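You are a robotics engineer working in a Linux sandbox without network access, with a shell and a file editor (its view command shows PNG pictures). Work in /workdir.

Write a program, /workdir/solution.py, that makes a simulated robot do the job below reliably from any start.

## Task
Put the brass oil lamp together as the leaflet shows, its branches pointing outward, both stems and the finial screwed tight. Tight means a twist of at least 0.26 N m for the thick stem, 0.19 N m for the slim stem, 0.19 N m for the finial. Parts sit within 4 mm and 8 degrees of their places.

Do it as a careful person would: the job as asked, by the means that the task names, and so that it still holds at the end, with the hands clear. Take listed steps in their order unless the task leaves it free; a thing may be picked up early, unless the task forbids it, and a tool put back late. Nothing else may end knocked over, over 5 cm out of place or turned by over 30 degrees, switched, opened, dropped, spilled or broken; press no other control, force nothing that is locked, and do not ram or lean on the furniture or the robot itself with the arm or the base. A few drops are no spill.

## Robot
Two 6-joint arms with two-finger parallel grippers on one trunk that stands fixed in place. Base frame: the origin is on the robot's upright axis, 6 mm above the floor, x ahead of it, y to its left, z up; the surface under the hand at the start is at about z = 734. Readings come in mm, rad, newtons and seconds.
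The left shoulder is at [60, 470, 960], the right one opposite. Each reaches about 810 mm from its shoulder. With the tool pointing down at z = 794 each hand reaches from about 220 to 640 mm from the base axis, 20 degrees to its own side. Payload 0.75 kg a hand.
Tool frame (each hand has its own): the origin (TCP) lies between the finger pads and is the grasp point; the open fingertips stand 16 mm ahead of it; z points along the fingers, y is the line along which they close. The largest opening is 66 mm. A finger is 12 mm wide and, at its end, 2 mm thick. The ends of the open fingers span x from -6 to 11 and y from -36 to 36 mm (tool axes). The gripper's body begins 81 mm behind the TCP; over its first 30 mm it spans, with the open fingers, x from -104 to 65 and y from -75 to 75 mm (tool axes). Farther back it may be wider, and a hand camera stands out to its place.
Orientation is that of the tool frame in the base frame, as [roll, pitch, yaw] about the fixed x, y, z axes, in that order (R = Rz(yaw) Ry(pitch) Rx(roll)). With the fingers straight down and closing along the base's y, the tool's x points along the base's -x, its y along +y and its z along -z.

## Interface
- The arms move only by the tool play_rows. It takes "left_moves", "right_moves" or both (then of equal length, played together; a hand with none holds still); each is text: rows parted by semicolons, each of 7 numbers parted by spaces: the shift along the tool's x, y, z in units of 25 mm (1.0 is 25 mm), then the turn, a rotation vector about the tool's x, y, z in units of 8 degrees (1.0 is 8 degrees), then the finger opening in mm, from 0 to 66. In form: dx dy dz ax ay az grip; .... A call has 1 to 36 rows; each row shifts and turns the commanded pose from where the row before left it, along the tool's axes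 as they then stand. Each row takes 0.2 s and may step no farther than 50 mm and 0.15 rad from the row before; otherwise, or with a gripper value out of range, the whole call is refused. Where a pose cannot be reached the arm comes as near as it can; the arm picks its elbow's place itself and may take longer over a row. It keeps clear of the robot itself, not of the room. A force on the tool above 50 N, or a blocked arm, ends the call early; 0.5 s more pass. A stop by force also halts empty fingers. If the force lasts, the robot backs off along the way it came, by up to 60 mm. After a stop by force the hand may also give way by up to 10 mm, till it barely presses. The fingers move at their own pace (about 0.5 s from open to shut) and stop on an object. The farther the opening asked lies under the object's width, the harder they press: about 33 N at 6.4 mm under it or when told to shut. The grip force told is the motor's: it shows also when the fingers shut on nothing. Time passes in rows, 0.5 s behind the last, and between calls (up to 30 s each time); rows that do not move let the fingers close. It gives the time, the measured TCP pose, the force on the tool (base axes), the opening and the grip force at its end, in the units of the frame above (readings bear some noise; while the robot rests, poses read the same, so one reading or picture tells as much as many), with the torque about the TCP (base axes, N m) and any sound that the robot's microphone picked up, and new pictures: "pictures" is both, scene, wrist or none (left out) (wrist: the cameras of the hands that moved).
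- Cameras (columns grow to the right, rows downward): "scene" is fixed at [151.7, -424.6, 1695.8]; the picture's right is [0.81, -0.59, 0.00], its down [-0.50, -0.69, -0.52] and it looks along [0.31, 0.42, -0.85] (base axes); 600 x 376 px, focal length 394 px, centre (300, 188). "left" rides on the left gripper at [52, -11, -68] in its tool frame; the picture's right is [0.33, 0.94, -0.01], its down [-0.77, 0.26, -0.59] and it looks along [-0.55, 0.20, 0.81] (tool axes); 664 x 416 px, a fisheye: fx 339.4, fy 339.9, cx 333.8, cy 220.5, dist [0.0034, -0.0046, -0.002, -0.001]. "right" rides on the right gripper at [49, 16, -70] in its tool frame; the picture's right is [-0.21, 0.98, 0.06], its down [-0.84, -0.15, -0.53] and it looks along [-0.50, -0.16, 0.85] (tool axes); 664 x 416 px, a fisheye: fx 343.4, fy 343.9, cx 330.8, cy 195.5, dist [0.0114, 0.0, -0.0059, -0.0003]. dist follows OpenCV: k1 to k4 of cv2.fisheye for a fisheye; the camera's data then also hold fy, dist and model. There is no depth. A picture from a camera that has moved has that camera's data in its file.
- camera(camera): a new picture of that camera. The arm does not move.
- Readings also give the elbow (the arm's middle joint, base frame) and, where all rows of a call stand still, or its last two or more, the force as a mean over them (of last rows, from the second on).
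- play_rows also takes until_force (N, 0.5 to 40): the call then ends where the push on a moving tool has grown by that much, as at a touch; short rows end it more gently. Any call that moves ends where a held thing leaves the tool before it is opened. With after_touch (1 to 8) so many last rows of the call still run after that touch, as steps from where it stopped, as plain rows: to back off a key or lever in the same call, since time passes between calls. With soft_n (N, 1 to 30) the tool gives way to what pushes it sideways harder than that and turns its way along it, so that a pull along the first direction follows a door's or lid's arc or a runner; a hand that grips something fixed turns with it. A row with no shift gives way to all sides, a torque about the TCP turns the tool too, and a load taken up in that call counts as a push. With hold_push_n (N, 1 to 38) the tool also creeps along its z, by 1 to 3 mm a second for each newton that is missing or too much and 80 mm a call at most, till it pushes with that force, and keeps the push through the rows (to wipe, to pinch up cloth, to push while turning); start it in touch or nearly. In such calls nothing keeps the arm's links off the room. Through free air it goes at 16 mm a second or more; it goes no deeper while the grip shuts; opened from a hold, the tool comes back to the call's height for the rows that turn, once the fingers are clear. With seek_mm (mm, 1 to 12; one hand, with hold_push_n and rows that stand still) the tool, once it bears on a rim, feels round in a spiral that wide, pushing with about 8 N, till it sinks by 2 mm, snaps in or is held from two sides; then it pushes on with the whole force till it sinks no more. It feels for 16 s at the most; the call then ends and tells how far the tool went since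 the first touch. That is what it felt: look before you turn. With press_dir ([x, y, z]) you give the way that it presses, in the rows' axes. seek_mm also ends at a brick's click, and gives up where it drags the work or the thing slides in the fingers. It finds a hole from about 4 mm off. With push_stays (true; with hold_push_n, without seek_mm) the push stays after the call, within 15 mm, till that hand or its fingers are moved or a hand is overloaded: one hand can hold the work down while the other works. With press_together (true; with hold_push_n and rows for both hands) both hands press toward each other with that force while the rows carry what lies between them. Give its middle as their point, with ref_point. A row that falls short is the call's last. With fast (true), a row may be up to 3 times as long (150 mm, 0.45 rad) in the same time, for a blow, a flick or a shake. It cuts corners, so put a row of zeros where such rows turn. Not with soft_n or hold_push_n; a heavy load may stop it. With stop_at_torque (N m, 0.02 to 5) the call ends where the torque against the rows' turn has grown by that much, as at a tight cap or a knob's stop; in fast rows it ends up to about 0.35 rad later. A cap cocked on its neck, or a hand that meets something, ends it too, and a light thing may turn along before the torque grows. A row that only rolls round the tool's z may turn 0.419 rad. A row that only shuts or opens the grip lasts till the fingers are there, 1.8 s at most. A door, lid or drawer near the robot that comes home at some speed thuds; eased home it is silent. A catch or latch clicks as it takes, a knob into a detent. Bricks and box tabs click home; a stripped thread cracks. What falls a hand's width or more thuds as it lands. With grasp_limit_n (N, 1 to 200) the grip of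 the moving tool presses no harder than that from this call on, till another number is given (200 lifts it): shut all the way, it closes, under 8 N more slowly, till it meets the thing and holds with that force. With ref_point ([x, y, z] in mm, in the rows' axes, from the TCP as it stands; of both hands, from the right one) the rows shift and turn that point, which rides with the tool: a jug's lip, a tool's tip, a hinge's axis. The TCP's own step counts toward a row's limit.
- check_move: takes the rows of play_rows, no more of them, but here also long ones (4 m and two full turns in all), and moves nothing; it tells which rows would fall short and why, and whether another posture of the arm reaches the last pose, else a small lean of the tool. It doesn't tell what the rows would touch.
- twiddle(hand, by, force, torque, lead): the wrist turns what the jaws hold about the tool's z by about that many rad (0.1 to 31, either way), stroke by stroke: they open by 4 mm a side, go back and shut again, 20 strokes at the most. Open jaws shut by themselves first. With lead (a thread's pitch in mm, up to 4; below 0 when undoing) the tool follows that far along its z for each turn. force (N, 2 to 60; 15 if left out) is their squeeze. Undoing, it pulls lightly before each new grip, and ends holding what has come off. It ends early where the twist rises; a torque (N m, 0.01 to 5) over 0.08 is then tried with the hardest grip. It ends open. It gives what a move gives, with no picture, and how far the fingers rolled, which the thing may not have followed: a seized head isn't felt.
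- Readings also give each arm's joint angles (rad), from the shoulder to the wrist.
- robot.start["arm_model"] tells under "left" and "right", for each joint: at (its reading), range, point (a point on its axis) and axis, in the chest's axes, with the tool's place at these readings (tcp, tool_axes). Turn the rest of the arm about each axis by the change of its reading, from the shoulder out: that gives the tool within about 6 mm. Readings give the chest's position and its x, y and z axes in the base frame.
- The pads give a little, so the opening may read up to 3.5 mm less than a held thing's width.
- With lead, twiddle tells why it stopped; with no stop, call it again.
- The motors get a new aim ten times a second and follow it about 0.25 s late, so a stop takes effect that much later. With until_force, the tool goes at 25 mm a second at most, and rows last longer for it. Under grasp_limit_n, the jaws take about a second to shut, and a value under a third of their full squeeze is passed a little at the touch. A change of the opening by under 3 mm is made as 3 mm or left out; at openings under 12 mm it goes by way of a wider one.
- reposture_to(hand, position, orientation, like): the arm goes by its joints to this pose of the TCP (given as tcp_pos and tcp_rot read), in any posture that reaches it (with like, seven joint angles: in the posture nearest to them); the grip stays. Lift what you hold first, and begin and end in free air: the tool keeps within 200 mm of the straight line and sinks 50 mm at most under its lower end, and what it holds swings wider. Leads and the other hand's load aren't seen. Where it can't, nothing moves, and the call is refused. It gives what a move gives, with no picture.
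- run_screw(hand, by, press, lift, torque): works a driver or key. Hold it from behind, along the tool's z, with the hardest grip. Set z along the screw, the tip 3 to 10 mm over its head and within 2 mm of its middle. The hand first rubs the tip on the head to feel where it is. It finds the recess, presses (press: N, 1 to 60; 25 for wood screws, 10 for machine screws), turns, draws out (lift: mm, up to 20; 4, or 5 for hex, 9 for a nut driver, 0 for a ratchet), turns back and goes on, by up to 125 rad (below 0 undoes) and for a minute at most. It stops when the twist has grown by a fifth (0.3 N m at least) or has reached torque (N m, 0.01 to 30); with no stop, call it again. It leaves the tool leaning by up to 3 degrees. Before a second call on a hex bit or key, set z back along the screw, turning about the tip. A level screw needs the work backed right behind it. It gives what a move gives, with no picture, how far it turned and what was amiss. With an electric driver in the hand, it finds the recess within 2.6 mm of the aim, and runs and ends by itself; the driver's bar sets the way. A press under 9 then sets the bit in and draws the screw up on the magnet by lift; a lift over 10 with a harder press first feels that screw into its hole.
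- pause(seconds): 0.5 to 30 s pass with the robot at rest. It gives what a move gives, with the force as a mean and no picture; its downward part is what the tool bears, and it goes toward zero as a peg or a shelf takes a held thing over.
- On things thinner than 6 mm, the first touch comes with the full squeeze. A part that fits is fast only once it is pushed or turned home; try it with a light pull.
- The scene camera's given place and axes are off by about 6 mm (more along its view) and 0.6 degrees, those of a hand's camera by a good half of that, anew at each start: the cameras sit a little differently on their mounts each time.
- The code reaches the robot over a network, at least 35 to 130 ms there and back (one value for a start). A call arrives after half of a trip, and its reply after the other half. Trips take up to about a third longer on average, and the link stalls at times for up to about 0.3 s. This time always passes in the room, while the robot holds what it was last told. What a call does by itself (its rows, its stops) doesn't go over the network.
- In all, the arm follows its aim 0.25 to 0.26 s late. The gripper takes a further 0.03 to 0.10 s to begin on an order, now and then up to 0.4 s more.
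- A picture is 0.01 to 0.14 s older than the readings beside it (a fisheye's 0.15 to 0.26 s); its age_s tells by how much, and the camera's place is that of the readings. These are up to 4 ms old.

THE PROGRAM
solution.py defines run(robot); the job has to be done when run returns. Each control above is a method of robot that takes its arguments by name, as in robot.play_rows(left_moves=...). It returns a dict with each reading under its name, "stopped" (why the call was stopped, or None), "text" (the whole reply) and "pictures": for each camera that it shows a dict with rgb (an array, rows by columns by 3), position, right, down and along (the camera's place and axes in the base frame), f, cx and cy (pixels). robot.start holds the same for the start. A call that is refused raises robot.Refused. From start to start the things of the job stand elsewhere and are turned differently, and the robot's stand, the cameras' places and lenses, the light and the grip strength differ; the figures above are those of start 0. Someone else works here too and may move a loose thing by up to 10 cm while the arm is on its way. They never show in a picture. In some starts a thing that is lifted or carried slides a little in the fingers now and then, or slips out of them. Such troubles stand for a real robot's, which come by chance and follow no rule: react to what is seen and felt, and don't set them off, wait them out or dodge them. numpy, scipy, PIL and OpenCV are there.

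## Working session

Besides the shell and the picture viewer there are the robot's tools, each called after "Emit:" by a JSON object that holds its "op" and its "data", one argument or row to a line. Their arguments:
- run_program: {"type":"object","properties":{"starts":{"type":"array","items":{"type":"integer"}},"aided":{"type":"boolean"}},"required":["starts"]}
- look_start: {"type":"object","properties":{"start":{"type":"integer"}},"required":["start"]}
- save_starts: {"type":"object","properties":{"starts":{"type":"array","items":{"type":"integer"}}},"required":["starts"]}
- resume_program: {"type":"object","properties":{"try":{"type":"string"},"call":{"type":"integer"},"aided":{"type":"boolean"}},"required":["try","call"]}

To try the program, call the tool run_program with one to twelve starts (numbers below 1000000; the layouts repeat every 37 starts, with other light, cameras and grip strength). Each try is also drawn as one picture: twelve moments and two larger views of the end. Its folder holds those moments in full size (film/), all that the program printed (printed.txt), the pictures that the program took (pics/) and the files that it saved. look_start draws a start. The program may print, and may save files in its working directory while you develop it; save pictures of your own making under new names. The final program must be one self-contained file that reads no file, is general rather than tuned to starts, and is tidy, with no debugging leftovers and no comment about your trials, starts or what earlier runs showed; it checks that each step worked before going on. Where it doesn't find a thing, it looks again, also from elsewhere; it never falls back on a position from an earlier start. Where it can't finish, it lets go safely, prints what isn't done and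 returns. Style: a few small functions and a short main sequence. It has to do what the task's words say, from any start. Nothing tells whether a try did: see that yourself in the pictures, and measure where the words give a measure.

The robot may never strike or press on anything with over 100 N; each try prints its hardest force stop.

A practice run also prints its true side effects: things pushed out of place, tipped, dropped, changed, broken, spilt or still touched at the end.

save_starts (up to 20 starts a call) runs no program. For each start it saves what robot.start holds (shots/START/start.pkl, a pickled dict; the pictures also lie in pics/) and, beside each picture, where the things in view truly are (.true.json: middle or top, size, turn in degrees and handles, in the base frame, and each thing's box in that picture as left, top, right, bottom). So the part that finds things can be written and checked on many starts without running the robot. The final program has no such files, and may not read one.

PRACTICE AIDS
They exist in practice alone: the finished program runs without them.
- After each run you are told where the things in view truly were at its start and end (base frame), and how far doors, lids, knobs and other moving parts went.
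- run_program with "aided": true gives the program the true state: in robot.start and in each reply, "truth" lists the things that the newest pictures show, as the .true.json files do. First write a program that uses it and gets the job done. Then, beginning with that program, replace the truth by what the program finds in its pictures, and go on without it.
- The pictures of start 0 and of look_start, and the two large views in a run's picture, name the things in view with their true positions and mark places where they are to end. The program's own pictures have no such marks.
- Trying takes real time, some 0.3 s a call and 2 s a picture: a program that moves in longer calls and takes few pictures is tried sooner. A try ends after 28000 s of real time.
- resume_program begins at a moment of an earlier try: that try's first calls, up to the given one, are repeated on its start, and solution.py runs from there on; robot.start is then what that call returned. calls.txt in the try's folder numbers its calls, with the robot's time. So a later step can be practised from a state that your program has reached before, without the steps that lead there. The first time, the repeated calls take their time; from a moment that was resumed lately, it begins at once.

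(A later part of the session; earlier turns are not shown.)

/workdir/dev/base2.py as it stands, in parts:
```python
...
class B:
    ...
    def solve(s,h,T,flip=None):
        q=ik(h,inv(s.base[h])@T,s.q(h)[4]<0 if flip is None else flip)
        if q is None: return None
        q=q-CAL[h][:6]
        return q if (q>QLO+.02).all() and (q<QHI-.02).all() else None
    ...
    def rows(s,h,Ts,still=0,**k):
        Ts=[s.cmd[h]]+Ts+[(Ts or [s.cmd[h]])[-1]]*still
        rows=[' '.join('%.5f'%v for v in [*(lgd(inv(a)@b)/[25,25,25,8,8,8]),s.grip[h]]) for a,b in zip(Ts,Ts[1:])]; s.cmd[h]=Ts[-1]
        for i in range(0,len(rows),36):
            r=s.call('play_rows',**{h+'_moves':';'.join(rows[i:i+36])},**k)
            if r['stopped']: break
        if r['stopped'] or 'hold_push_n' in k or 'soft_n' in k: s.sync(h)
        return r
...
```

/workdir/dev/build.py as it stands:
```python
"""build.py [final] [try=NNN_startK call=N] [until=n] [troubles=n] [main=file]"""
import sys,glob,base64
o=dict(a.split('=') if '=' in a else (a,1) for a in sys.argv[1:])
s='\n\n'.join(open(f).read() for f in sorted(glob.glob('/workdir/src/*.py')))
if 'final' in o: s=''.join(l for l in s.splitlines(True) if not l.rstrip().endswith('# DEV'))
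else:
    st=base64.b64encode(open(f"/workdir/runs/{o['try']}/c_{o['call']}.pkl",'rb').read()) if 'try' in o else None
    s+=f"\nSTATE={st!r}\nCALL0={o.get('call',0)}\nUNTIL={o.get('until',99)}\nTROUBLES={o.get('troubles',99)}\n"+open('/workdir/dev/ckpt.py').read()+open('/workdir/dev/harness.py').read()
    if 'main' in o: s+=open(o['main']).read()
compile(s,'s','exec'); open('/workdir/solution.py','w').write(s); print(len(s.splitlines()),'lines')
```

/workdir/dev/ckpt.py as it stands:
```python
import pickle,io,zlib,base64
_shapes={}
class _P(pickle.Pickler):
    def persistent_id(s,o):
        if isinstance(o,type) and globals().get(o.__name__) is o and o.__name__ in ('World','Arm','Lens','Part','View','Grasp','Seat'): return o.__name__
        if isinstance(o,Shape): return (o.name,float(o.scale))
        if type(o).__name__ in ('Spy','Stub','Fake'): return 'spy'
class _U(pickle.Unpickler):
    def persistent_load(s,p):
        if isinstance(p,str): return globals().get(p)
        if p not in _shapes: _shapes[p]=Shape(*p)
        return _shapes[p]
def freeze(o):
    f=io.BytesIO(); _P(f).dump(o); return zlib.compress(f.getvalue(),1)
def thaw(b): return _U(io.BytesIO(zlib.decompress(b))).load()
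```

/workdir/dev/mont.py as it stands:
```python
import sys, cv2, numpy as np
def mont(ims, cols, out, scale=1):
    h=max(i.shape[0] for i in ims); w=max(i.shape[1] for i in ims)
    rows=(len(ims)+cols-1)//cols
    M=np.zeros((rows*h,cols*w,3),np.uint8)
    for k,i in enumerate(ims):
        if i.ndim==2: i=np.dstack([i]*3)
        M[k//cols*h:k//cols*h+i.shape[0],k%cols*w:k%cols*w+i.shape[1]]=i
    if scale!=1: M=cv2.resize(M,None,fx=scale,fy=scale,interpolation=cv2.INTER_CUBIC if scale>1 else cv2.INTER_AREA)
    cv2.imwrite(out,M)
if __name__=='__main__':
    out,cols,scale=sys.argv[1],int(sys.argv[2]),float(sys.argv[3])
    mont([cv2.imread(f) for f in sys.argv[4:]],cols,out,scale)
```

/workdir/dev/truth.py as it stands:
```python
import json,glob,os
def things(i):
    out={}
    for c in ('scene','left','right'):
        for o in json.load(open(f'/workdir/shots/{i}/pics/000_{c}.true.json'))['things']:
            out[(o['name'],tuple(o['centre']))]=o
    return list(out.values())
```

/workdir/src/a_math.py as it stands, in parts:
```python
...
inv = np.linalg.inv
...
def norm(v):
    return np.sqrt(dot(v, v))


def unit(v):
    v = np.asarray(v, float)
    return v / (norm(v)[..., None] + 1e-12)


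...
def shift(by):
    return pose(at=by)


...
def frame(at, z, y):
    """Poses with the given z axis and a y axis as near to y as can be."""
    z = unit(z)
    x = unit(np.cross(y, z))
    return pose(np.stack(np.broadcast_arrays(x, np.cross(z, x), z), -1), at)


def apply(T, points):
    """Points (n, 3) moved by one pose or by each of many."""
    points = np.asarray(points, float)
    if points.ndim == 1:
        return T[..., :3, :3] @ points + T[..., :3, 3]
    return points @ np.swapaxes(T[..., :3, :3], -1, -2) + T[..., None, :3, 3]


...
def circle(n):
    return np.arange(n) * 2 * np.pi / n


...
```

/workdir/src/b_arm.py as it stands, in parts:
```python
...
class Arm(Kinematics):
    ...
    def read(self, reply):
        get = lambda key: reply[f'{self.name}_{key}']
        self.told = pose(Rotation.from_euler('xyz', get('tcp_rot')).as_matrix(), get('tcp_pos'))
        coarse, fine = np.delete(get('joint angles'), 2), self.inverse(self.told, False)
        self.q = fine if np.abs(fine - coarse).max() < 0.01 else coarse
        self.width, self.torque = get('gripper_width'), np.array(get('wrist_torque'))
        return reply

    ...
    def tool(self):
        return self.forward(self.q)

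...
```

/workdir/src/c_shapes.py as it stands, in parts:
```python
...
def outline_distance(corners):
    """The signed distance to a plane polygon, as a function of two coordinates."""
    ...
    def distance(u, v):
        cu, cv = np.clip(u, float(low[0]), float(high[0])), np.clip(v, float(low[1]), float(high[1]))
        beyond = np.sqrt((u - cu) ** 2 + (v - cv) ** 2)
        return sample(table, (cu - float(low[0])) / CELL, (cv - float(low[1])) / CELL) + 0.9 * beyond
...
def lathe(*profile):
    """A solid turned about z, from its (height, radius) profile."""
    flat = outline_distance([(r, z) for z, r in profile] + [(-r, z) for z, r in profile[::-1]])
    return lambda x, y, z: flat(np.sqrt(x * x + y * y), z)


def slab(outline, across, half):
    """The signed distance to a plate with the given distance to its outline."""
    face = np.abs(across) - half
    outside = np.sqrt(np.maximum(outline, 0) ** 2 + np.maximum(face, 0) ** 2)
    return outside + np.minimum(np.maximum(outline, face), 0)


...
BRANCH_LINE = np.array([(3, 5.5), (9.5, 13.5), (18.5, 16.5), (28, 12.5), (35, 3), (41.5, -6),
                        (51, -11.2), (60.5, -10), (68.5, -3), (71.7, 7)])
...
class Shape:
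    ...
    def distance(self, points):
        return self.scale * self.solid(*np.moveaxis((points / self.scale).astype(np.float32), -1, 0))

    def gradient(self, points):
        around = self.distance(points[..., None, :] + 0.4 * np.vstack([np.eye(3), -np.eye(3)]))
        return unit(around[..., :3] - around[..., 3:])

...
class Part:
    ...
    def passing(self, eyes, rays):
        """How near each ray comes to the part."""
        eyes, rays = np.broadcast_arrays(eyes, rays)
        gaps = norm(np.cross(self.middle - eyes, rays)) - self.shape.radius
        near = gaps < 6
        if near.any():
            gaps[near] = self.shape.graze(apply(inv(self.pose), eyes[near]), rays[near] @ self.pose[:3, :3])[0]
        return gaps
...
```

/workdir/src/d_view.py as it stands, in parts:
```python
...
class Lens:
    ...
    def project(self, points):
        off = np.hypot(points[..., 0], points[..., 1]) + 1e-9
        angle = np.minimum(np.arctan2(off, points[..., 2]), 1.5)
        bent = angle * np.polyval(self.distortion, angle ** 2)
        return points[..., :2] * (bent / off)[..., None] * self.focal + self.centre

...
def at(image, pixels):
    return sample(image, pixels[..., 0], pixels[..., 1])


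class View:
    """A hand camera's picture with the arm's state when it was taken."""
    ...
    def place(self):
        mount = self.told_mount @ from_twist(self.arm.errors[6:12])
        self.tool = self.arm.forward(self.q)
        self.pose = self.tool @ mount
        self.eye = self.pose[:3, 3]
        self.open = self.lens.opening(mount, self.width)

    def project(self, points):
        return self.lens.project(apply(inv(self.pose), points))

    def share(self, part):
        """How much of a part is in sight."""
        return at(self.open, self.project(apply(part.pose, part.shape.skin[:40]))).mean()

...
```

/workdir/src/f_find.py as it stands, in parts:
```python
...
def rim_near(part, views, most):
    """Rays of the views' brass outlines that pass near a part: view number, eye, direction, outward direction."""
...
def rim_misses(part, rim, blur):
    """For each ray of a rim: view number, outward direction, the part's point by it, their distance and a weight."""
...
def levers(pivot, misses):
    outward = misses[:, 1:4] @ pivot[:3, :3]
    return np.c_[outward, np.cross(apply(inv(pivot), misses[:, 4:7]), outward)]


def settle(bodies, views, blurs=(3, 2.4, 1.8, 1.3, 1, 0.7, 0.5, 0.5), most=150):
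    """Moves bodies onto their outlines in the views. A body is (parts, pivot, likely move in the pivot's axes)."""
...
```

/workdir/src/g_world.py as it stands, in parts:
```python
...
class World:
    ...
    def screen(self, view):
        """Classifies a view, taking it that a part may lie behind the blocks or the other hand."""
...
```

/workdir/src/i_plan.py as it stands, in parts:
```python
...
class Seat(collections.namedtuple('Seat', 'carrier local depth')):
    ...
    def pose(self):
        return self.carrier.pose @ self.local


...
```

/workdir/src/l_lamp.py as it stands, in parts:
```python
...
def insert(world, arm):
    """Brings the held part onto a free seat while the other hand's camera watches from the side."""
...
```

```bash
cd /workdir && sed -n '1,/^405/p' runs/024_start0/printed.txt | grep -v -e confirm | cut -c1-170 | awk '!(/creep/ && n++%2)' | head -60
```

```text
== 88 foot t=136 real=0
106    creep -0.4,-0.2,22.9 -0.4,-0.2,19.1 -0.1,0.2,13.7 0.2,0.2,9.2 -0.8,0.9,2.8 -0.5,0.2,-1.2
107   seize left <foot [488.2  21.  766.5] tilt 0.0> width 7.6 7.6
== 111 foot t=170 real=27
== 117 drip dish t=178 real=34
135   seize left <drip dish [570.9 450.6 756.8] tilt 0.0> width 28.8 27.3
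148   in hand [-0.4  -0.43 -0.09  0.    0.   -0.  ] off [-2.92  0.05 46.35 -0.01  0.01] like 0.84 lamp [378.51  85.05 735.04]
154    creep 1.0,0.9,12.3 0.7,0.2,10.2 0.3,-0.4,8.5 -0.2,0.3,5.8 -0.4,0.2,2.3 -0.4,0.4,-0.4
163   sunk [-0.63 -0.33 -0.47]
167   in hand [-0.17  0.43 -0.05  0.01  0.01 -0.01] off [ 0.24  1.44 -0.16 -0.   -0.01] like 0.78 lamp [379.26  84.87 734.79]
176   accept drip dish [ 0.35 -0.73 -0.46  0.   -0.01  0.  ] 0.85 lamp [378.63  85.16 735.12]
== 176 thick stem t=274 real=124
195   seize left <thick stem [305.9 402.9 766.4] tilt 89.3> width 36.4 36.3
199   in hand [-1.1  -0.04  0.71 -0.   -0.04  0.  ]
205   set down [ 0.09  1.93 -1.82]
== 208 thick stem t=325 real=165
225    creep -0.1,-0.1,20.0 0.4,0.4,15.2 -1.3,-0.5,10.8 0.8,0.4,8.4 0.3,-0.0,4.1 0.4,-0.4,0.4
226   seize left <thick stem [330.4 630.2 779.9] tilt 0.0> width 36.7 36.3
239   in hand [-1.02  0.3   0.65 -0.   -0.   -0.  ] off [-1.93 -4.33 27.51  0.01 -0.  ] like 0.90 lamp [378.51  85.12 734.89]
248   sunk [0.01 0.08 3.62]
252   in hand [ 1.08 -0.18  0.42  0.   -0.01 -0.  ] off [-0.6   0.31  3.6  -0.01 -0.01] like 0.88 lamp [377.98  85.22 734.53]
259   stroke [0.11 0.12 0.09 0.1  0.12 0.15 0.12] [378.05  84.5  830.27] [0.99 0.85 1.21] 36.7
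268    creep -0.5,-1.2,13.0 -0.7,-0.5,10.3 -1.0,0.0,6.0 -0.3,0.1,3.7 0.1,0.2,0.0
277   stroke [0.08 0.05 0.07 0.03 0.15 0.07 0.1  0.04] [378.2   83.7  828.25] [1.61 1.87 1.05] 37.1
295   stroke [0.08 0.15 0.15 0.13 0.1  0.12 0.15 0.14] [378.08  84.31 826.83] [0.8  0.76 0.97] 36.4
304    creep -0.6,-1.8,12.8 -0.2,0.5,9.1 -0.7,0.9,6.8 -0.9,0.6,1.9 0.2,0.0,0.0
313   stroke [0.04 0.1  0.03 0.07 0.08 0.1  0.04 0.02] [377.9   84.25 825.43] [1.31 0.83 1.16] 36.7
331   stroke [0.08 0.14 0.09 0.08 0.07 0.16 0.13 0.11] [377.78  84.8  824.15] [0.5  0.72 1.36] 37.1
340    creep -1.9,0.1,12.1 -0.8,0.1,8.0 -1.2,0.8,5.1 -0.7,1.1,2.7 1.1,0.1,-0.0
348   tighten 8 0.45 0.1
358   accept thick stem [ 0.39 -0.54 -1.46  0.   -0.01  0.  ] 0.6 lamp [378.67  86.06 734.83]
== 358 hub t=590 real=419
378   seize left <hub [426.1 496.9 759.3] tilt 0.0> width 58.7 59.2
390   in hand [-0.7   0.32 -0.65 -0.02  0.   -0.01] off [-0.73  2.72 49.16 -0.01  0.01] like 0.86 lamp [379.29  85.95 733.56]
396    creep 1.1,0.9,12.4 0.4,0.3,11.0 0.6,0.0,8.0 -0.3,-0.1,5.8 -0.7,0.3,2.9 -0.1,-0.2,-0.3
405   sunk [ 0.59 -0.2  -0.82]
```

View /workdir/runs/024_start0/film.png

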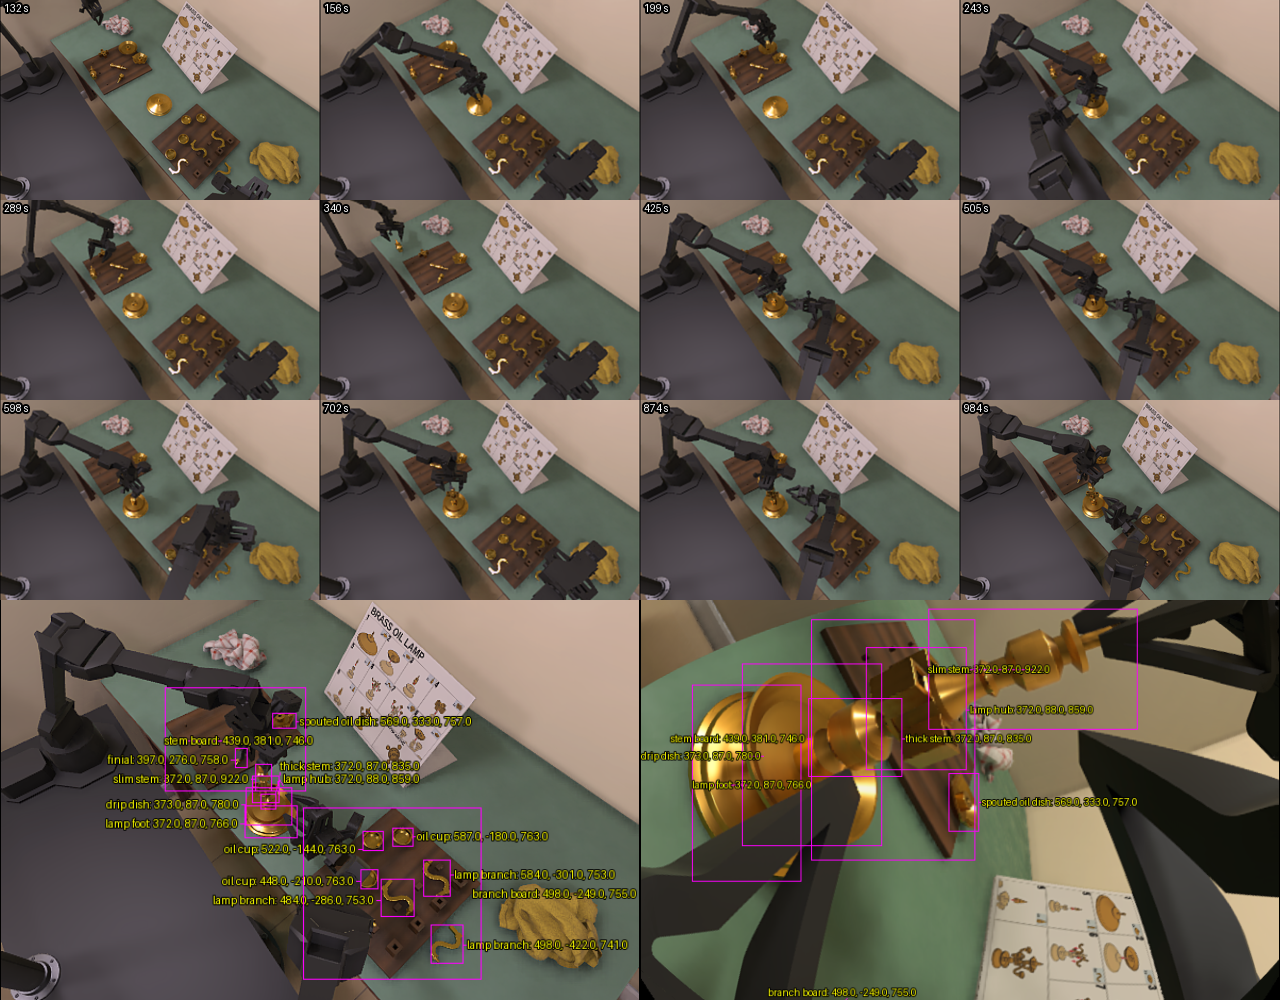

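```bash
cd /workdir && tail -2 runs/024_start0/calls.txt
cat >> dev/lib.py <<'E'
def getview(run,n,W=None):
    w,d,truth=thaw(open(f'/workdir/runs/{run}/v_{n}.pkl','rb').read()); v=View.__new__(View); v.__dict__.update(d); v.place(); w.screen(v); v.world,v.truth=w,truth; return v
def getfit(run,n):
    W,ids=thaw(open(f'/workdir/runs/{run}/f_{n}.pkl','rb').read()); return W,[getview(run,i) for i in ids]
def allparts(W): return W.parts+[Part(a.held.shape,a.tool@a.held.pose) for a in W.arms if a.held]
def ids(run,kind): return sorted(int(f.split('_')[-1][:-4]) for f in glob.glob(f'/workdir/runs/{run}/{kind}_[0-9]*.pkl'))
def upright(v,centre,half,parts=(),size=400,marks=True):
    """Rectified crop looking at centre, z up, half = mm at the centre's distance."""
    C=frame(v.eye,centre-v.eye,-Z+.01*X); f=size/2*norm(centre-v.eye)/half
    vv,uu=np.indices((size,size)); P=apply(C,np.dstack([uu-size/2,vv-size/2,uu*0+f]).reshape(-1,3)); u=v.project(P)
    im=np.ascontiguousarray(at(v.rgb,u).reshape(size,size,3)[...,::-1]); h=(at(v.open,u)==0).reshape(size,size); im[h]=im[h]//2+np.uint8([40,0,20])
    def dots(P,col):
        p=apply(inv(C),P); p=p[p[:,2]>0]; p=(p[:,:2]/p[:,2:]*f+size/2).round().astype(int); p=p[((p>=0)&(p<size)).all(1)]; im[p[:,1],p[:,0]]=col
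    if marks: dots(apply(v.pose,v.brass_rim[0]*100),(255,255,0))
    for p in parts:
        S=apply(p.pose,p.shape.skin); dots(S[p.passing(v.eye,unit(S-v.eye))>-.15],(0,0,255))
    return im
E
python3 dev/build.py try=024_start0 call=596 until=15 troubles=2
```

```text
595 984.3 s pause
596 984.4 s camera
1815 lines
```

Emit:
{"op": "resume_program", "data": {
  "try": "024_start0",
  "call": 596,
  "aided": true
}}

```text
start 0: the program ran to its end; ended at 1418 s after 273 calls; force stops 0; side effects: the hand isn't clear of lamp branch3; picture: runs/025_start0/film.png
truly, at the start (base frame, mm): lamp foot middle [482.0, 23.0, 766.0], turned -68.0 degrees; drip dish middle [561.0, 451.0, 757.0], turned 36.0 degrees; lamp hub middle [417.0, 498.0, 759.0], turned -95.0 degrees; spouted oil dish middle [569.0, 333.0, 757.0], turned -70.0 degrees; lamp branch middle [359.0, -287.0, 752.0], turned 5.0 degrees; oil cup middle [357.0, -231.0, 763.0], turned -176.0 degrees; lamp branch middle [484.0, -286.0, 753.0], turned -79.0 degrees; oil cup middle [448.0, -210.0, 763.0], turned 23.0 degrees; lamp branch middle [498.0, -422.0, 741.0], turned 178.0 degrees; oil cup middle [522.0, -144.0, 763.0], turned 25.0 degrees; lamp branch middle [584.0, -301.0, 753.0], turned 83.0 degrees; oil cup middle [587.0, -180.0, 763.0], turned -43.0 degrees; thick stem middle [298.0, 405.0, 765.0], turned 165.0 degrees; slim stem middle [439.0, 349.0, 760.0], turned 37.0 degrees; finial middle [397.0, 276.0, 758.0], turned -60.0 degrees; stem board middle [439.0, 381.0, 746.0], turned -92.0 degrees
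truly, at the end (base frame, mm): lamp foot middle [373.0, 87.0, 766.0], turned -67.0 degrees; drip dish middle [373.0, 88.0, 780.0], turned 139.0 degrees; lamp hub middle [373.0, 88.0, 859.0], turned -44.0 degrees; spouted oil dish middle [569.0, 333.0, 757.0], turned -70.0 degrees; lamp branch middle [331.0, 45.0, 869.0], turned -134.0 degrees; oil cup middle [357.0, -231.0, 763.0], turned -176.0 degrees; lamp branch middle [484.0, -286.0, 753.0], turned -79.0 degrees; oil cup middle [448.0, -210.0, 763.0], turned 23.0 degrees; lamp branch middle [330.0, 130.0, 869.0], turned 136.0 degrees; oil cup middle [522.0, -144.0, 763.0], turned 25.0 degrees; lamp branch middle [415.0, 131.0, 869.0], turned 46.0 degrees; oil cup middle [587.0, -180.0, 763.0], turned -43.0 degrees; thick stem middle [373.0, 87.0, 835.0], turned -101.0 degrees; slim stem middle [373.0, 87.0, 922.0], turned -92.0 degrees; finial middle [397.0, 276.0, 758.0], turned -60.0 degrees; stem board middle [439.0, 381.0, 746.0], turned -92.0 degrees
hand [-0.09  0.1   2.25  0.02  0.05  0.01] off [ 1.45  0.54 -2.32  0.01 -0.04] like 0.63 lamp [379.74  86.29 733.11]
762   accept branch [ 0.91 -1.48  0.41 -0.02  0.03  0.02] 0.67 lamp [379.89  87.62 733.79]
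== 762 branch t=1246 real=330
770   confirm <branch [ 588.9 -303.5  755.2] tilt 89.4> 0.96 0.92
773   confirm <branch [ 589.1 -303.   754.7] tilt 90.6> 0.95 0.85
781    creep -0.7,0.6,19.8 -1.5,-0.4,15.2 0.1,-0.1,11.1 1.2,0.4,9.7 0.4,-0.2,4.2 -0.4,-0.5,0.3
782   seize right <branch [ 589.1 -303.   754.7] tilt 90.6> width 11.9 10.0
790   confirm <branch [565.8  13.2 857.9] tilt 62.7> 0.77 0.89
793   confirm <branch [565.6  13.2 858.7] tilt 62.9> 0.68 0.66
801    creep -9.1,16.2,9.1 -6.2,12.6,6.8 -4.6,8.6,4.4 -1.7,6.3,4.0 -0.6,3.4,2.0 -2.5,-0.5,-0.5
802   seize left <branch [565.6  13.2 858.7] tilt 62.9> width 7.9 7.3
817   in hand [0.1  0.23 0.43 0.   0.01 0.01] off [ 2.72  0.18 41.03  0.01 -0.01] like 0.92 lamp [379.22  87.22 733.36]
823    creep 0.1,0.9,11.8 -0.2,0.1,11.5 -0.0,-0.7,8.6 -0.9,0.3,5.2 0.3,-0.2,2.2 0.4,-0.3,0.5
830   sunk [ 0.83 -0.67  1.32]
834   in hand [-0.65  0.84  0.79 -0.    0.02 -0.02] off [-0.35 -2.52  0.57 -0.01 -0.02] like 0.79 lamp [379.04  86.63 733.35]
845   in hand [ 0.2  -0.82 -0.71  0.   -0.01  0.03] off [-0.14 -0.82 46.09 -0.01  0.01] like 0.89 lamp [378.52  86.81 733.35]
851    creep 0.4,0.6,12.0 0.4,-0.5,10.2 -0.2,-0.2,7.6 -1.0,0.7,4.0 -0.3,0.1,2.7 -0.1,-0.1,-0.1
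858   sunk [ 0.47 -0.83  1.3 ]
862   in hand [ 0.08 -0.45 -0.18 -0.01  0.    0.  ] off [-0.21 -1.06  0.99 -0.01 -0.  ] like 0.90 lamp [378.49  86.27 733.75]
^^^^^^^^^^^^^^^^^^^^^^^^^^^^^^
  File "solution.py", line 1093, in look
    arm.go(*corners)
    ~~~~~~^^^^^^^^^^
  File "solution.py", line 250, in go
    self.follow(path)
    ~~~~~~~~~~~^^^^^^
  File "solution.py", line 238, in follow
    self.play(np.vstack([aims] + [aims[-1]] * rest), **options)
    ~~~~~~~~~^^^^^^^^^^^^^^^^^^^^^^^^^^^^^^^^^^^^^^^^^^^^^^^^^^
  File "solution.py", line 226, in play
    reply = self.read(self.robot.play_rows(**moves, **options))
                      ~~~~~~~~~~~~~~~~~~~~^^^^^^^^^^^^^^^^^^^^
  File "solution.py", line 1779, in call
    s.n+=1; r=getattr(s.r,name)(**k)
              ~~~~~~~~~~~~~~~~~^^^^^
           ~~~~~~~~~~~~^^
Refused: row 9 steps farther than a row can; nothing moved

END 869 1417.7 561
```

```bash
cd /workdir && sed -n '1,/^762/p' runs/025_start0/printed.txt | cut -c1-170 | grep -v creep | head -30; cat > tmp/t1.py <<'E'
import sys; sys.path.insert(0,'dev')
from lib import *
ims=[]
for run,n,z,h in (('024_start0',358,100,55),('024_start0',419,125,45),('025_start0',817,160,70)):
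    W,V=getfit(run,n); c=W.lamp[0].pose[:3,3]+z*Z
    if n==817: c=allparts(W)[-1].middle-10*Z
    ims.append(np.vstack([upright(v,c,h,allparts(W),430) for v in V[:2]]))
cv2.imwrite('tmp/o.png',np.hstack(ims))
E
python3 tmp/t1.py
```

```text
== 596 branch t=984 real=0
603   confirm <branch [ 364.6 -287.4  753.2] tilt 78.2> 0.97 0.96
606   confirm <branch [ 364.5 -287.5  753. ] tilt 78.0> 0.99 0.94
615   seize right <branch [ 364.5 -287.5  753. ] tilt 78.0> width 13.0 10.0
626   in hand [ 1.06 -0.98 -0.81  0.01 -0.05 -0.1 ] off [ 2.   -0.02 44.15  0.05  0.09] like 0.79 lamp [377.15  83.54 731.77]
639   sunk [ 0.63 -0.03 -0.33]
643   in hand [-0.08 -0.04 -0.02 -0.01 -0.   -0.01] off [ 1.45  0.87  0.72 -0.    0.  ] like 0.84 lamp [379.08  87.06 734.5 ]
651   accept branch [ 1.44 -0.03  0.56  0.    0.01 -0.04] 0.55 lamp [378.61  85.02 733.08]
== 651 branch t=1065 real=90
658   confirm <branch [ 502.6 -424.3  741.7] tilt 91.1> 0.94 0.97
662   confirm <branch [ 502.7 -424.2  741.9] tilt 90.6> 0.92 0.87
671   seize right <branch [ 502.7 -424.2  741.9] tilt 90.6> width 12.6 10.0
679   confirm <branch [ 397.4 -130.   839.1] tilt 30.3> 0.48 0.39
682   confirm <branch [ 397.  -129.7  839.4] tilt 31.9> 0.48 0.48
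692   seize left <branch [ 397.  -129.7  839.4] tilt 31.9> width 8.3 7.3
708   in hand [ 1.81  0.34 -0.96  0.   -0.06 -0.02] off [-2.33  1.12 44.51  0.01  0.06] like 0.82 lamp [379.43  86.56 733.92]
720   sunk [-0.16 -0.43  3.58]
724   in hand [-0.18 -0.09  0.06  0.   -0.01  0.  ] off [-0.44  0.7   3.61  0.    0.02] like 0.82 lamp [379.53  85.77 733.42]
736   in hand [ 1.96  0.48 -1.32  0.   -0.   -0.  ] off [-0.22 -2.33 44.52 -0.    0.02] like 0.93 lamp [379.28  87.17 733.87]
749   sunk [0.55 0.94 1.12]
753   in hand [-0.09  0.1   2.25  0.02  0.05  0.01] off [ 1.45  0.54 -2.32  0.01 -0.04] like 0.63 lamp [379.74  86.29 733.11]
762   accept branch [ 0.91 -1.48  0.41 -0.02  0.03  0.02] 0.67 lamp [379.89  87.62 733.79]
```

View /workdir/tmp/o.png

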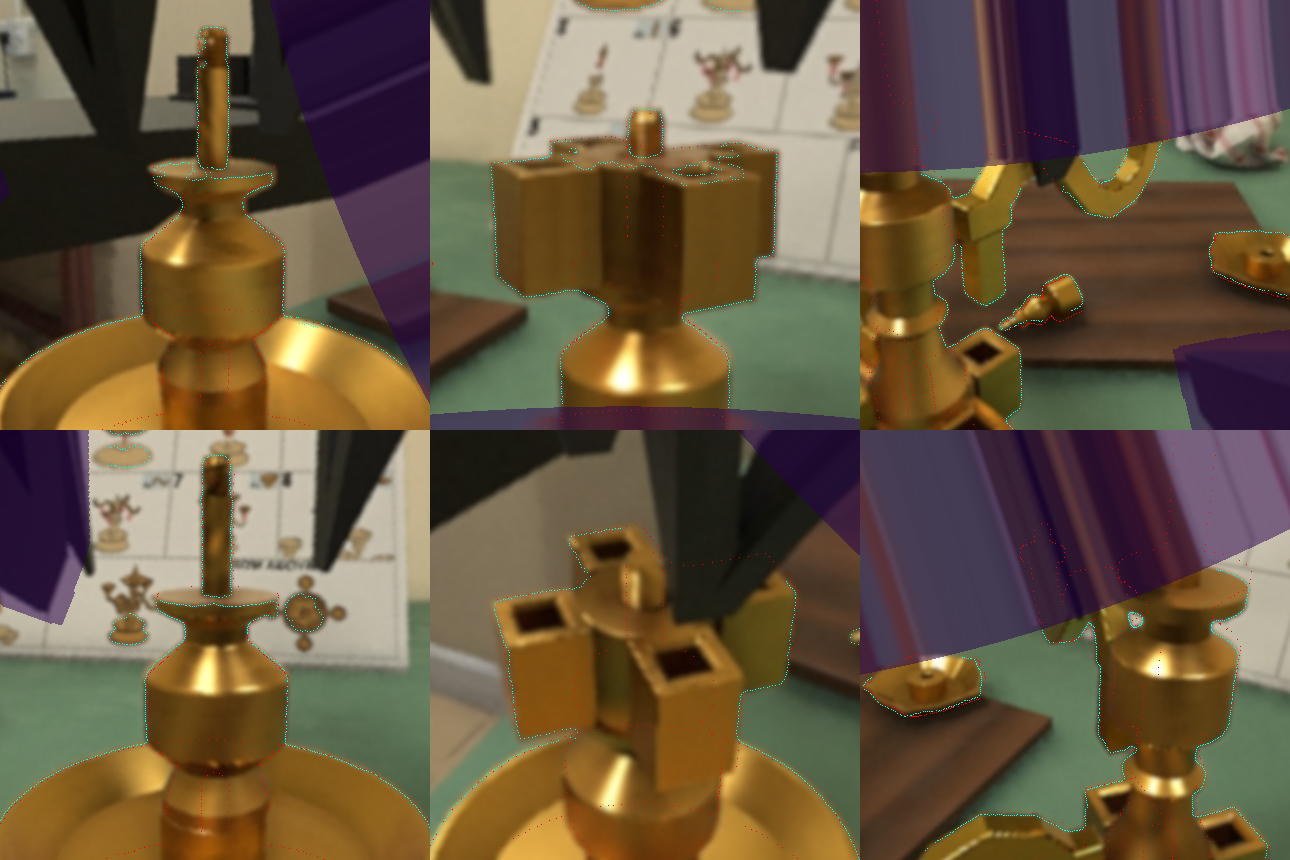

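```bash
cd /workdir && cat > tmp/t1.py <<'E'
import sys; sys.path.insert(0,'dev')
from lib import *
run='025_start0'; best=[]
for n in ids(run,'v'):
    v=getview(run,n)
    for p in allparts(v.world):
        if p.name=='branch' and v.share(p)>.97:
            d=p.middle-v.eye; best.append((abs(unit(d)@p.pose[:3,1])**4/norm(d),n,v,p))
best.sort(key=lambda b:-b[0]); ims=[]; S=6.5
for _,n,v,p in best[:4]:
    settle([([p],p.pose@shift(p.shape.middle),np.repeat([1,.02],3))],[v])
    vv,uu=np.indices((int(50*S),int(96*S))); P=np.dstack([uu/S-11,uu*0,25-vv/S]).reshape(-1,3)*p.shape.scale; P=apply(p.pose,P)
    im=np.ascontiguousarray(at(v.rgb,v.project(P)).reshape(*uu.shape,3)[...,::-1]); im=np.uint8(255*(im/255)**.7)
    g=p.passing(v.eye,unit(P-v.eye)).reshape(uu.shape); im[np.abs(g)<.07]=(0,0,255)
    for x in range(-10,85,10):
        for z in range(-20,25,10): cv2.circle(im,(int((x+11)*S),int((25-z)*S)),1,(255,255,255),-1)
    cv2.putText(im,f'{n} {unit(p.middle-v.eye)@p.pose[:3,:3]}',(150,315),0,.5,(255,255,255),1); ims.append(im)
cv2.imwrite('tmp/o.png',np.vstack([np.hstack(ims[:2]),np.hstack(ims[2:])]))
E
python3 tmp/t1.py; cat dev/tune.py
```

```text
import sys; sys.path.insert(0,'dev')
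from lib import *
def dataset(starts=(0,1,4,5,9,12),extra=True):
    D=[]
    for i in starts:
        A,V,bench=cached(20,i); W=World(bench,V)
        if i==0 and extra: V+=log5(A)+more(A,19)[:13]
        for v in V: W.screen(v)
        W.parts=[Part(W.shapes[n],T) for n,T in pickle.load(open(f'tmp/parts_{i}.pkl','rb'))]; W.i=i; D.append((W,V))
    return D
def resid(part,v,lim=2.5):
    _,e,r,o=rim_near(part,[v],[v.pose],400); L=inv(part.pose); e=apply(L,e); r=r@L[:3,:3].T; o=o@L[:3,:3].T; d=np.zeros(3)
    for it in range(2):
        g,w=part.shape.overhang(e+d,r,o,lim*.7); ok=(np.abs(g)<lim)
        if it==0: d=-np.linalg.solve(o[ok].T@o[ok]+np.eye(3)*10,o[ok].T@(g[ok]-(np.median(g[ok]) if ok.any() else 0)))
    return g[ok],(e+d)[ok],r[ok],(w+o)[ok]
def tune(D,name,make,x0,sig=1.5,rounds=4,most=12,fixed=()):
    x0=np.array(x0,float); x=x0.copy(); sig=np.full(len(x),sig); sig[list(fixed)]=.02
    def setx(x):
        f=make(x)
        for W,V in D: W.shapes[name].solid=f
    for rnd in range(rounds):
        setx(x); rows=[]; data=[]
        for W,V in D:
            for p in W.parts:
                if p.name!=name: continue
                vs,cs=showing(p,V,most*(2 if len(V)>40 else 1))
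                if p.pose[2,2]>.98 and name not in('branch',):
                    z=W.height+12*W.scale*(p.pose[2,3]>W.height+6); p.pose=frame([*p.pose[:2,3],z],Z,p.pose[:3,1]); sp=np.array([8,8,.2,.002,.002,1])
                else: sp=ANYWHERE
                p.pose=settle([p],vs,cs,p.pose,sp,blurs=(1.3,1,.7,.5))@p.pose; data.append((p,vs,cs))
                rs=[resid(p,v,2.5 if rnd<2 else 1.5) for v in vs]; g,e,r,w=(np.concatenate(c) for c in zip(*rs)); rows.append((p,g,w,norm(e-w)/340*.6+.1,sp))
        J=[]; G0=[p.shape.distance(w) for p,g,w,s,sp in rows]
        for d in np.eye(len(x))*.3: setx(x+d); J.append([(p.shape.distance(w)-g0)/.3 for (p,g,w,s,sp),g0 in zip(rows,G0)])
        setx(x); H=np.diag(sig**-2.); b=(x-x0)/sig**2
        for k,(p,g,w,s,sp) in enumerate(rows):
            n=p.shape.gradient(w); Jk=np.c_[n,np.cross(w,n),np.array([j[k] for j in J]).T]; wt=1/(s*s+g*g*.5)/10; Hk=(Jk.T*wt)@Jk; bk=(Jk.T*wt)@g
            G=Hk[6:,:6]@inv(Hk[:6,:6]+np.diag(sp**-2.)); H+=Hk[6:,6:]-G@Hk[:6,6:]; b+=bk[6:]-G@bk[:6]
        x=x-.8*np.linalg.solve(H,b); g=np.concatenate([r[1] for r in rows]); print(name,len(rows),len(g),'%.2f %.2f'%(g.mean(),g.std()),x.round(1).tolist() if rnd==rounds-1 else '')
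    print('   sd',np.sqrt(np.diag(inv(H))).round(1).tolist()); setx(x); return data
def lat(x): return lathe(*np.reshape(x,(-1,2)))
```

View /workdir/tmp/o.png

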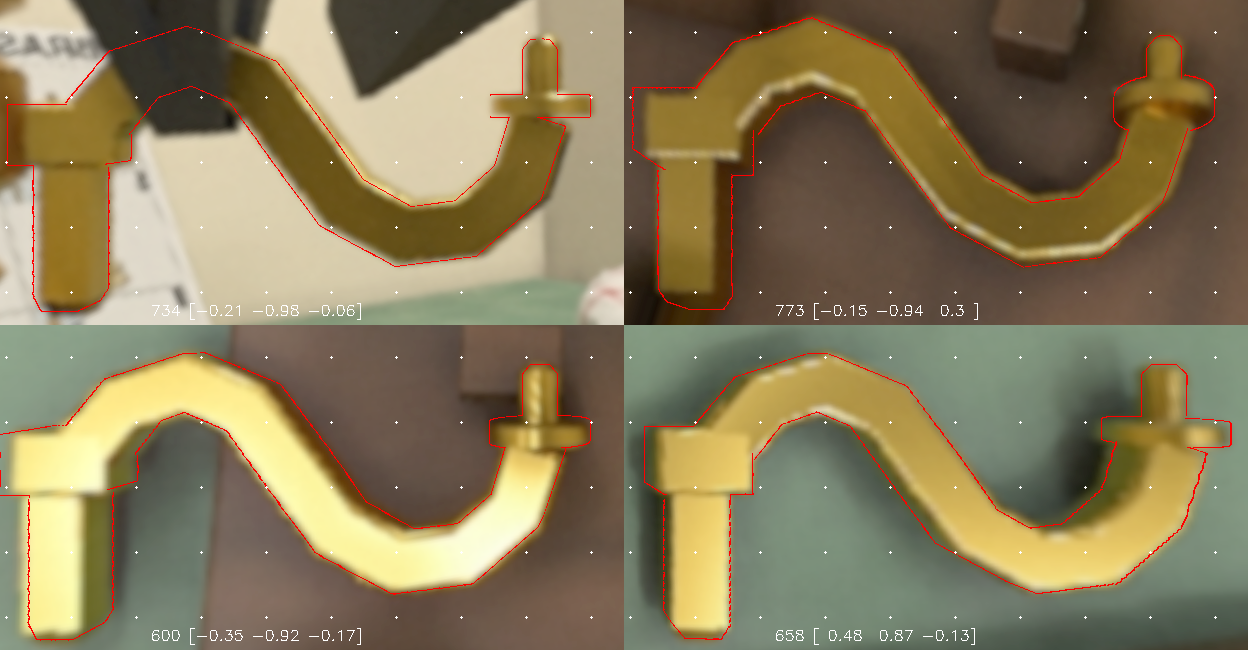

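```bash
cd /workdir && cat > dev/tune.py <<'E'
import sys; sys.path.insert(0,'dev')
from lib import *
def pairs(runs,name,far=260):
    out=[]
    for run in runs:
        for n in ids(run,'v'):
            v=getview(run,n)
            out+=[(p,v) for p in allparts(v.world) if p.name==name and v.share(p)>.8 and norm(v.eye-p.middle)<far]
            v.rgb=v.table=v.wood=v.brass=v.marks=v.world=None
    return out
def tune(D,make,x0,sig=1.,rounds=5):
    x0=np.array(x0,float); x=x0.copy(); sig=np.broadcast_to(sig,len(x)); sp=np.repeat([1,.02],3)
    def setx(x):
        f=make(x)
        for p,v in D: p.shape.solid=f
    P0=[p.pose for p,v in D]
    for rnd in range(rounds):
        setx(x); rows=[]
        for (p,v),T in zip(D,P0):
            p.pose=T; settle([([p],p.pose@shift(p.shape.middle),sp)],[v],blurs=(1.8,1.2,.7,.5))
            m=rim_misses(p,rim_near(p,[v],400),.7 if rnd<2 else .45); m=m[m[:,8]>0]
            if len(m)>60: rows.append((p,m,apply(inv(p.pose),m[:,4:7]+m[:,1:4])))
        J=[]; G0=[p.shape.distance(w) for p,m,w in rows]
        for d in np.eye(len(x))*.3: setx(x+d); J.append([(p.shape.distance(w)-g0)/.3 for (p,m,w),g0 in zip(rows,G0)])
        setx(x); H=np.diag(sig**-2.); b=(x-x0)/sig**2
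        for k,(p,m,w) in enumerate(rows):
            Jk=np.c_[levers(p.pose@shift(p.shape.middle),m),np.array([j[k] for j in J]).T]; Hk=(Jk.T*m[:,8])@Jk; bk=(Jk.T*m[:,8])@m[:,7]
            G=Hk[6:,:6]@inv(Hk[:6,:6]+np.diag(sp**-2.)); H+=Hk[6:,6:]-G@Hk[:6,6:]; b+=bk[6:]-G@bk[:6]
        x=x-np.linalg.solve(H,b); g=np.concatenate([r[1][:,7] for r in rows])
    print(len(rows),len(g),'%.2f %.2f'%(g.mean(),g.std()),x.round(1).tolist()); setx(x)
def lat(x): return lathe(*np.reshape(x,(-1,2)))
E
cat > tmp/t2.py <<'E'
import sys; sys.path.insert(0,'dev')
from tune import *
def make(p):
    L=np.reshape(p[:20],(-1,2)); N=unit(np.gradient(L,axis=0))[:,::-1]*[-1,1]; hw,ht,tx,ty,tl,bx,by,b0,b1,c0,c1,cr,pr,pt,R=p[20:]
    arm=outline_distance(np.vstack([L+hw*N,(L-hw*N)[::-1]])); ten=outline_distance([(tx,2),(tx,1.5-tl),(tx-1,-tl),(1-tx,-tl),(-tx,1.5-tl),(-tx,2)]); pin=lathe((c0,cr),(c1,cr),(c1,pr),(pt-1.5,pr),(pt,1.5))
    return lambda x,y,z: np.minimum.reduce([slab(arm(x,z),y,ht),slab(ten(x,z),y,ty),pin(x-np.float32(R),y,z),slab(slab(np.abs(x)-bx,y,by),z-(b0+b1)/2,(b1-b0)/2)])
D=pairs(sys.argv[1:],'branch')
tune(D,make,np.r_[BRANCH_LINE.ravel(),4.25,3.5,4,4,22,6.5,5.5,0,9,7,10.5,7.7,2.7,19,72],np.r_[[.3]*20,[.7]*15])
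E
python3 tmp/t2.py 025_start0; python3 - <<'E'
import sys; sys.path.insert(0,'/workdir/dev')
from lib import *
v=getview('025_start0',ids('025_start0','v')[-2])
for o in v.truth:
    if o['centre'][1]>0 and o['centre'][1]<200: print(o['name'],o['centre'],o['size'],o.get('foot_top_z'),o['yaw'],o['tilt'])
E
```

```text
42 8076 -0.02 0.39 [3.0, 5.5, 9.6, 13.3, 18.6, 16.5, 27.9, 12.4, 35.0, 3.0, 41.7, -5.8, 51.0, -10.9, 60.6, -9.9, 68.5, -3.1, 71.6, 7.0, 4.4, 3.4, 4.0, 3.5, 22.1, 6.1, 3.7, -0.4, 8.9, 7.3, 9.7, 7.7, 2.8, 19.2, 71.7]
lamp foot [373.0, 87.0, 766.0] [136.0, 136.0, 64.0] [734.0, 798.0] -67.0 0
drip dish [373.0, 88.0, 780.0] [116.0, 117.0, 19.0] [770.0, 789.0] 139.0 0
lamp hub [373.0, 88.0, 859.0] [59.0, 59.0, 24.0] [847.0, 871.0] -44.0 0
lamp branch [331.0, 45.0, 869.0] [91.0, 16.0, 47.0] [845.0, 894.0] -134.0 2
lamp branch [330.0, 130.0, 869.0] [91.0, 16.0, 47.0] [845.0, 894.0] 136.0 2
lamp branch [415.0, 131.0, 870.0] [91.0, 16.0, 47.0] [846.0, 894.0] 45.0 1
thick stem [373.0, 87.0, 835.0] [38.0, 37.0, 91.0] [789.0, 880.0] -101.0 0
slim stem [373.0, 87.0, 922.0] [27.0, 27.0, 102.0] [871.0, 972.0] -92.0 0
```

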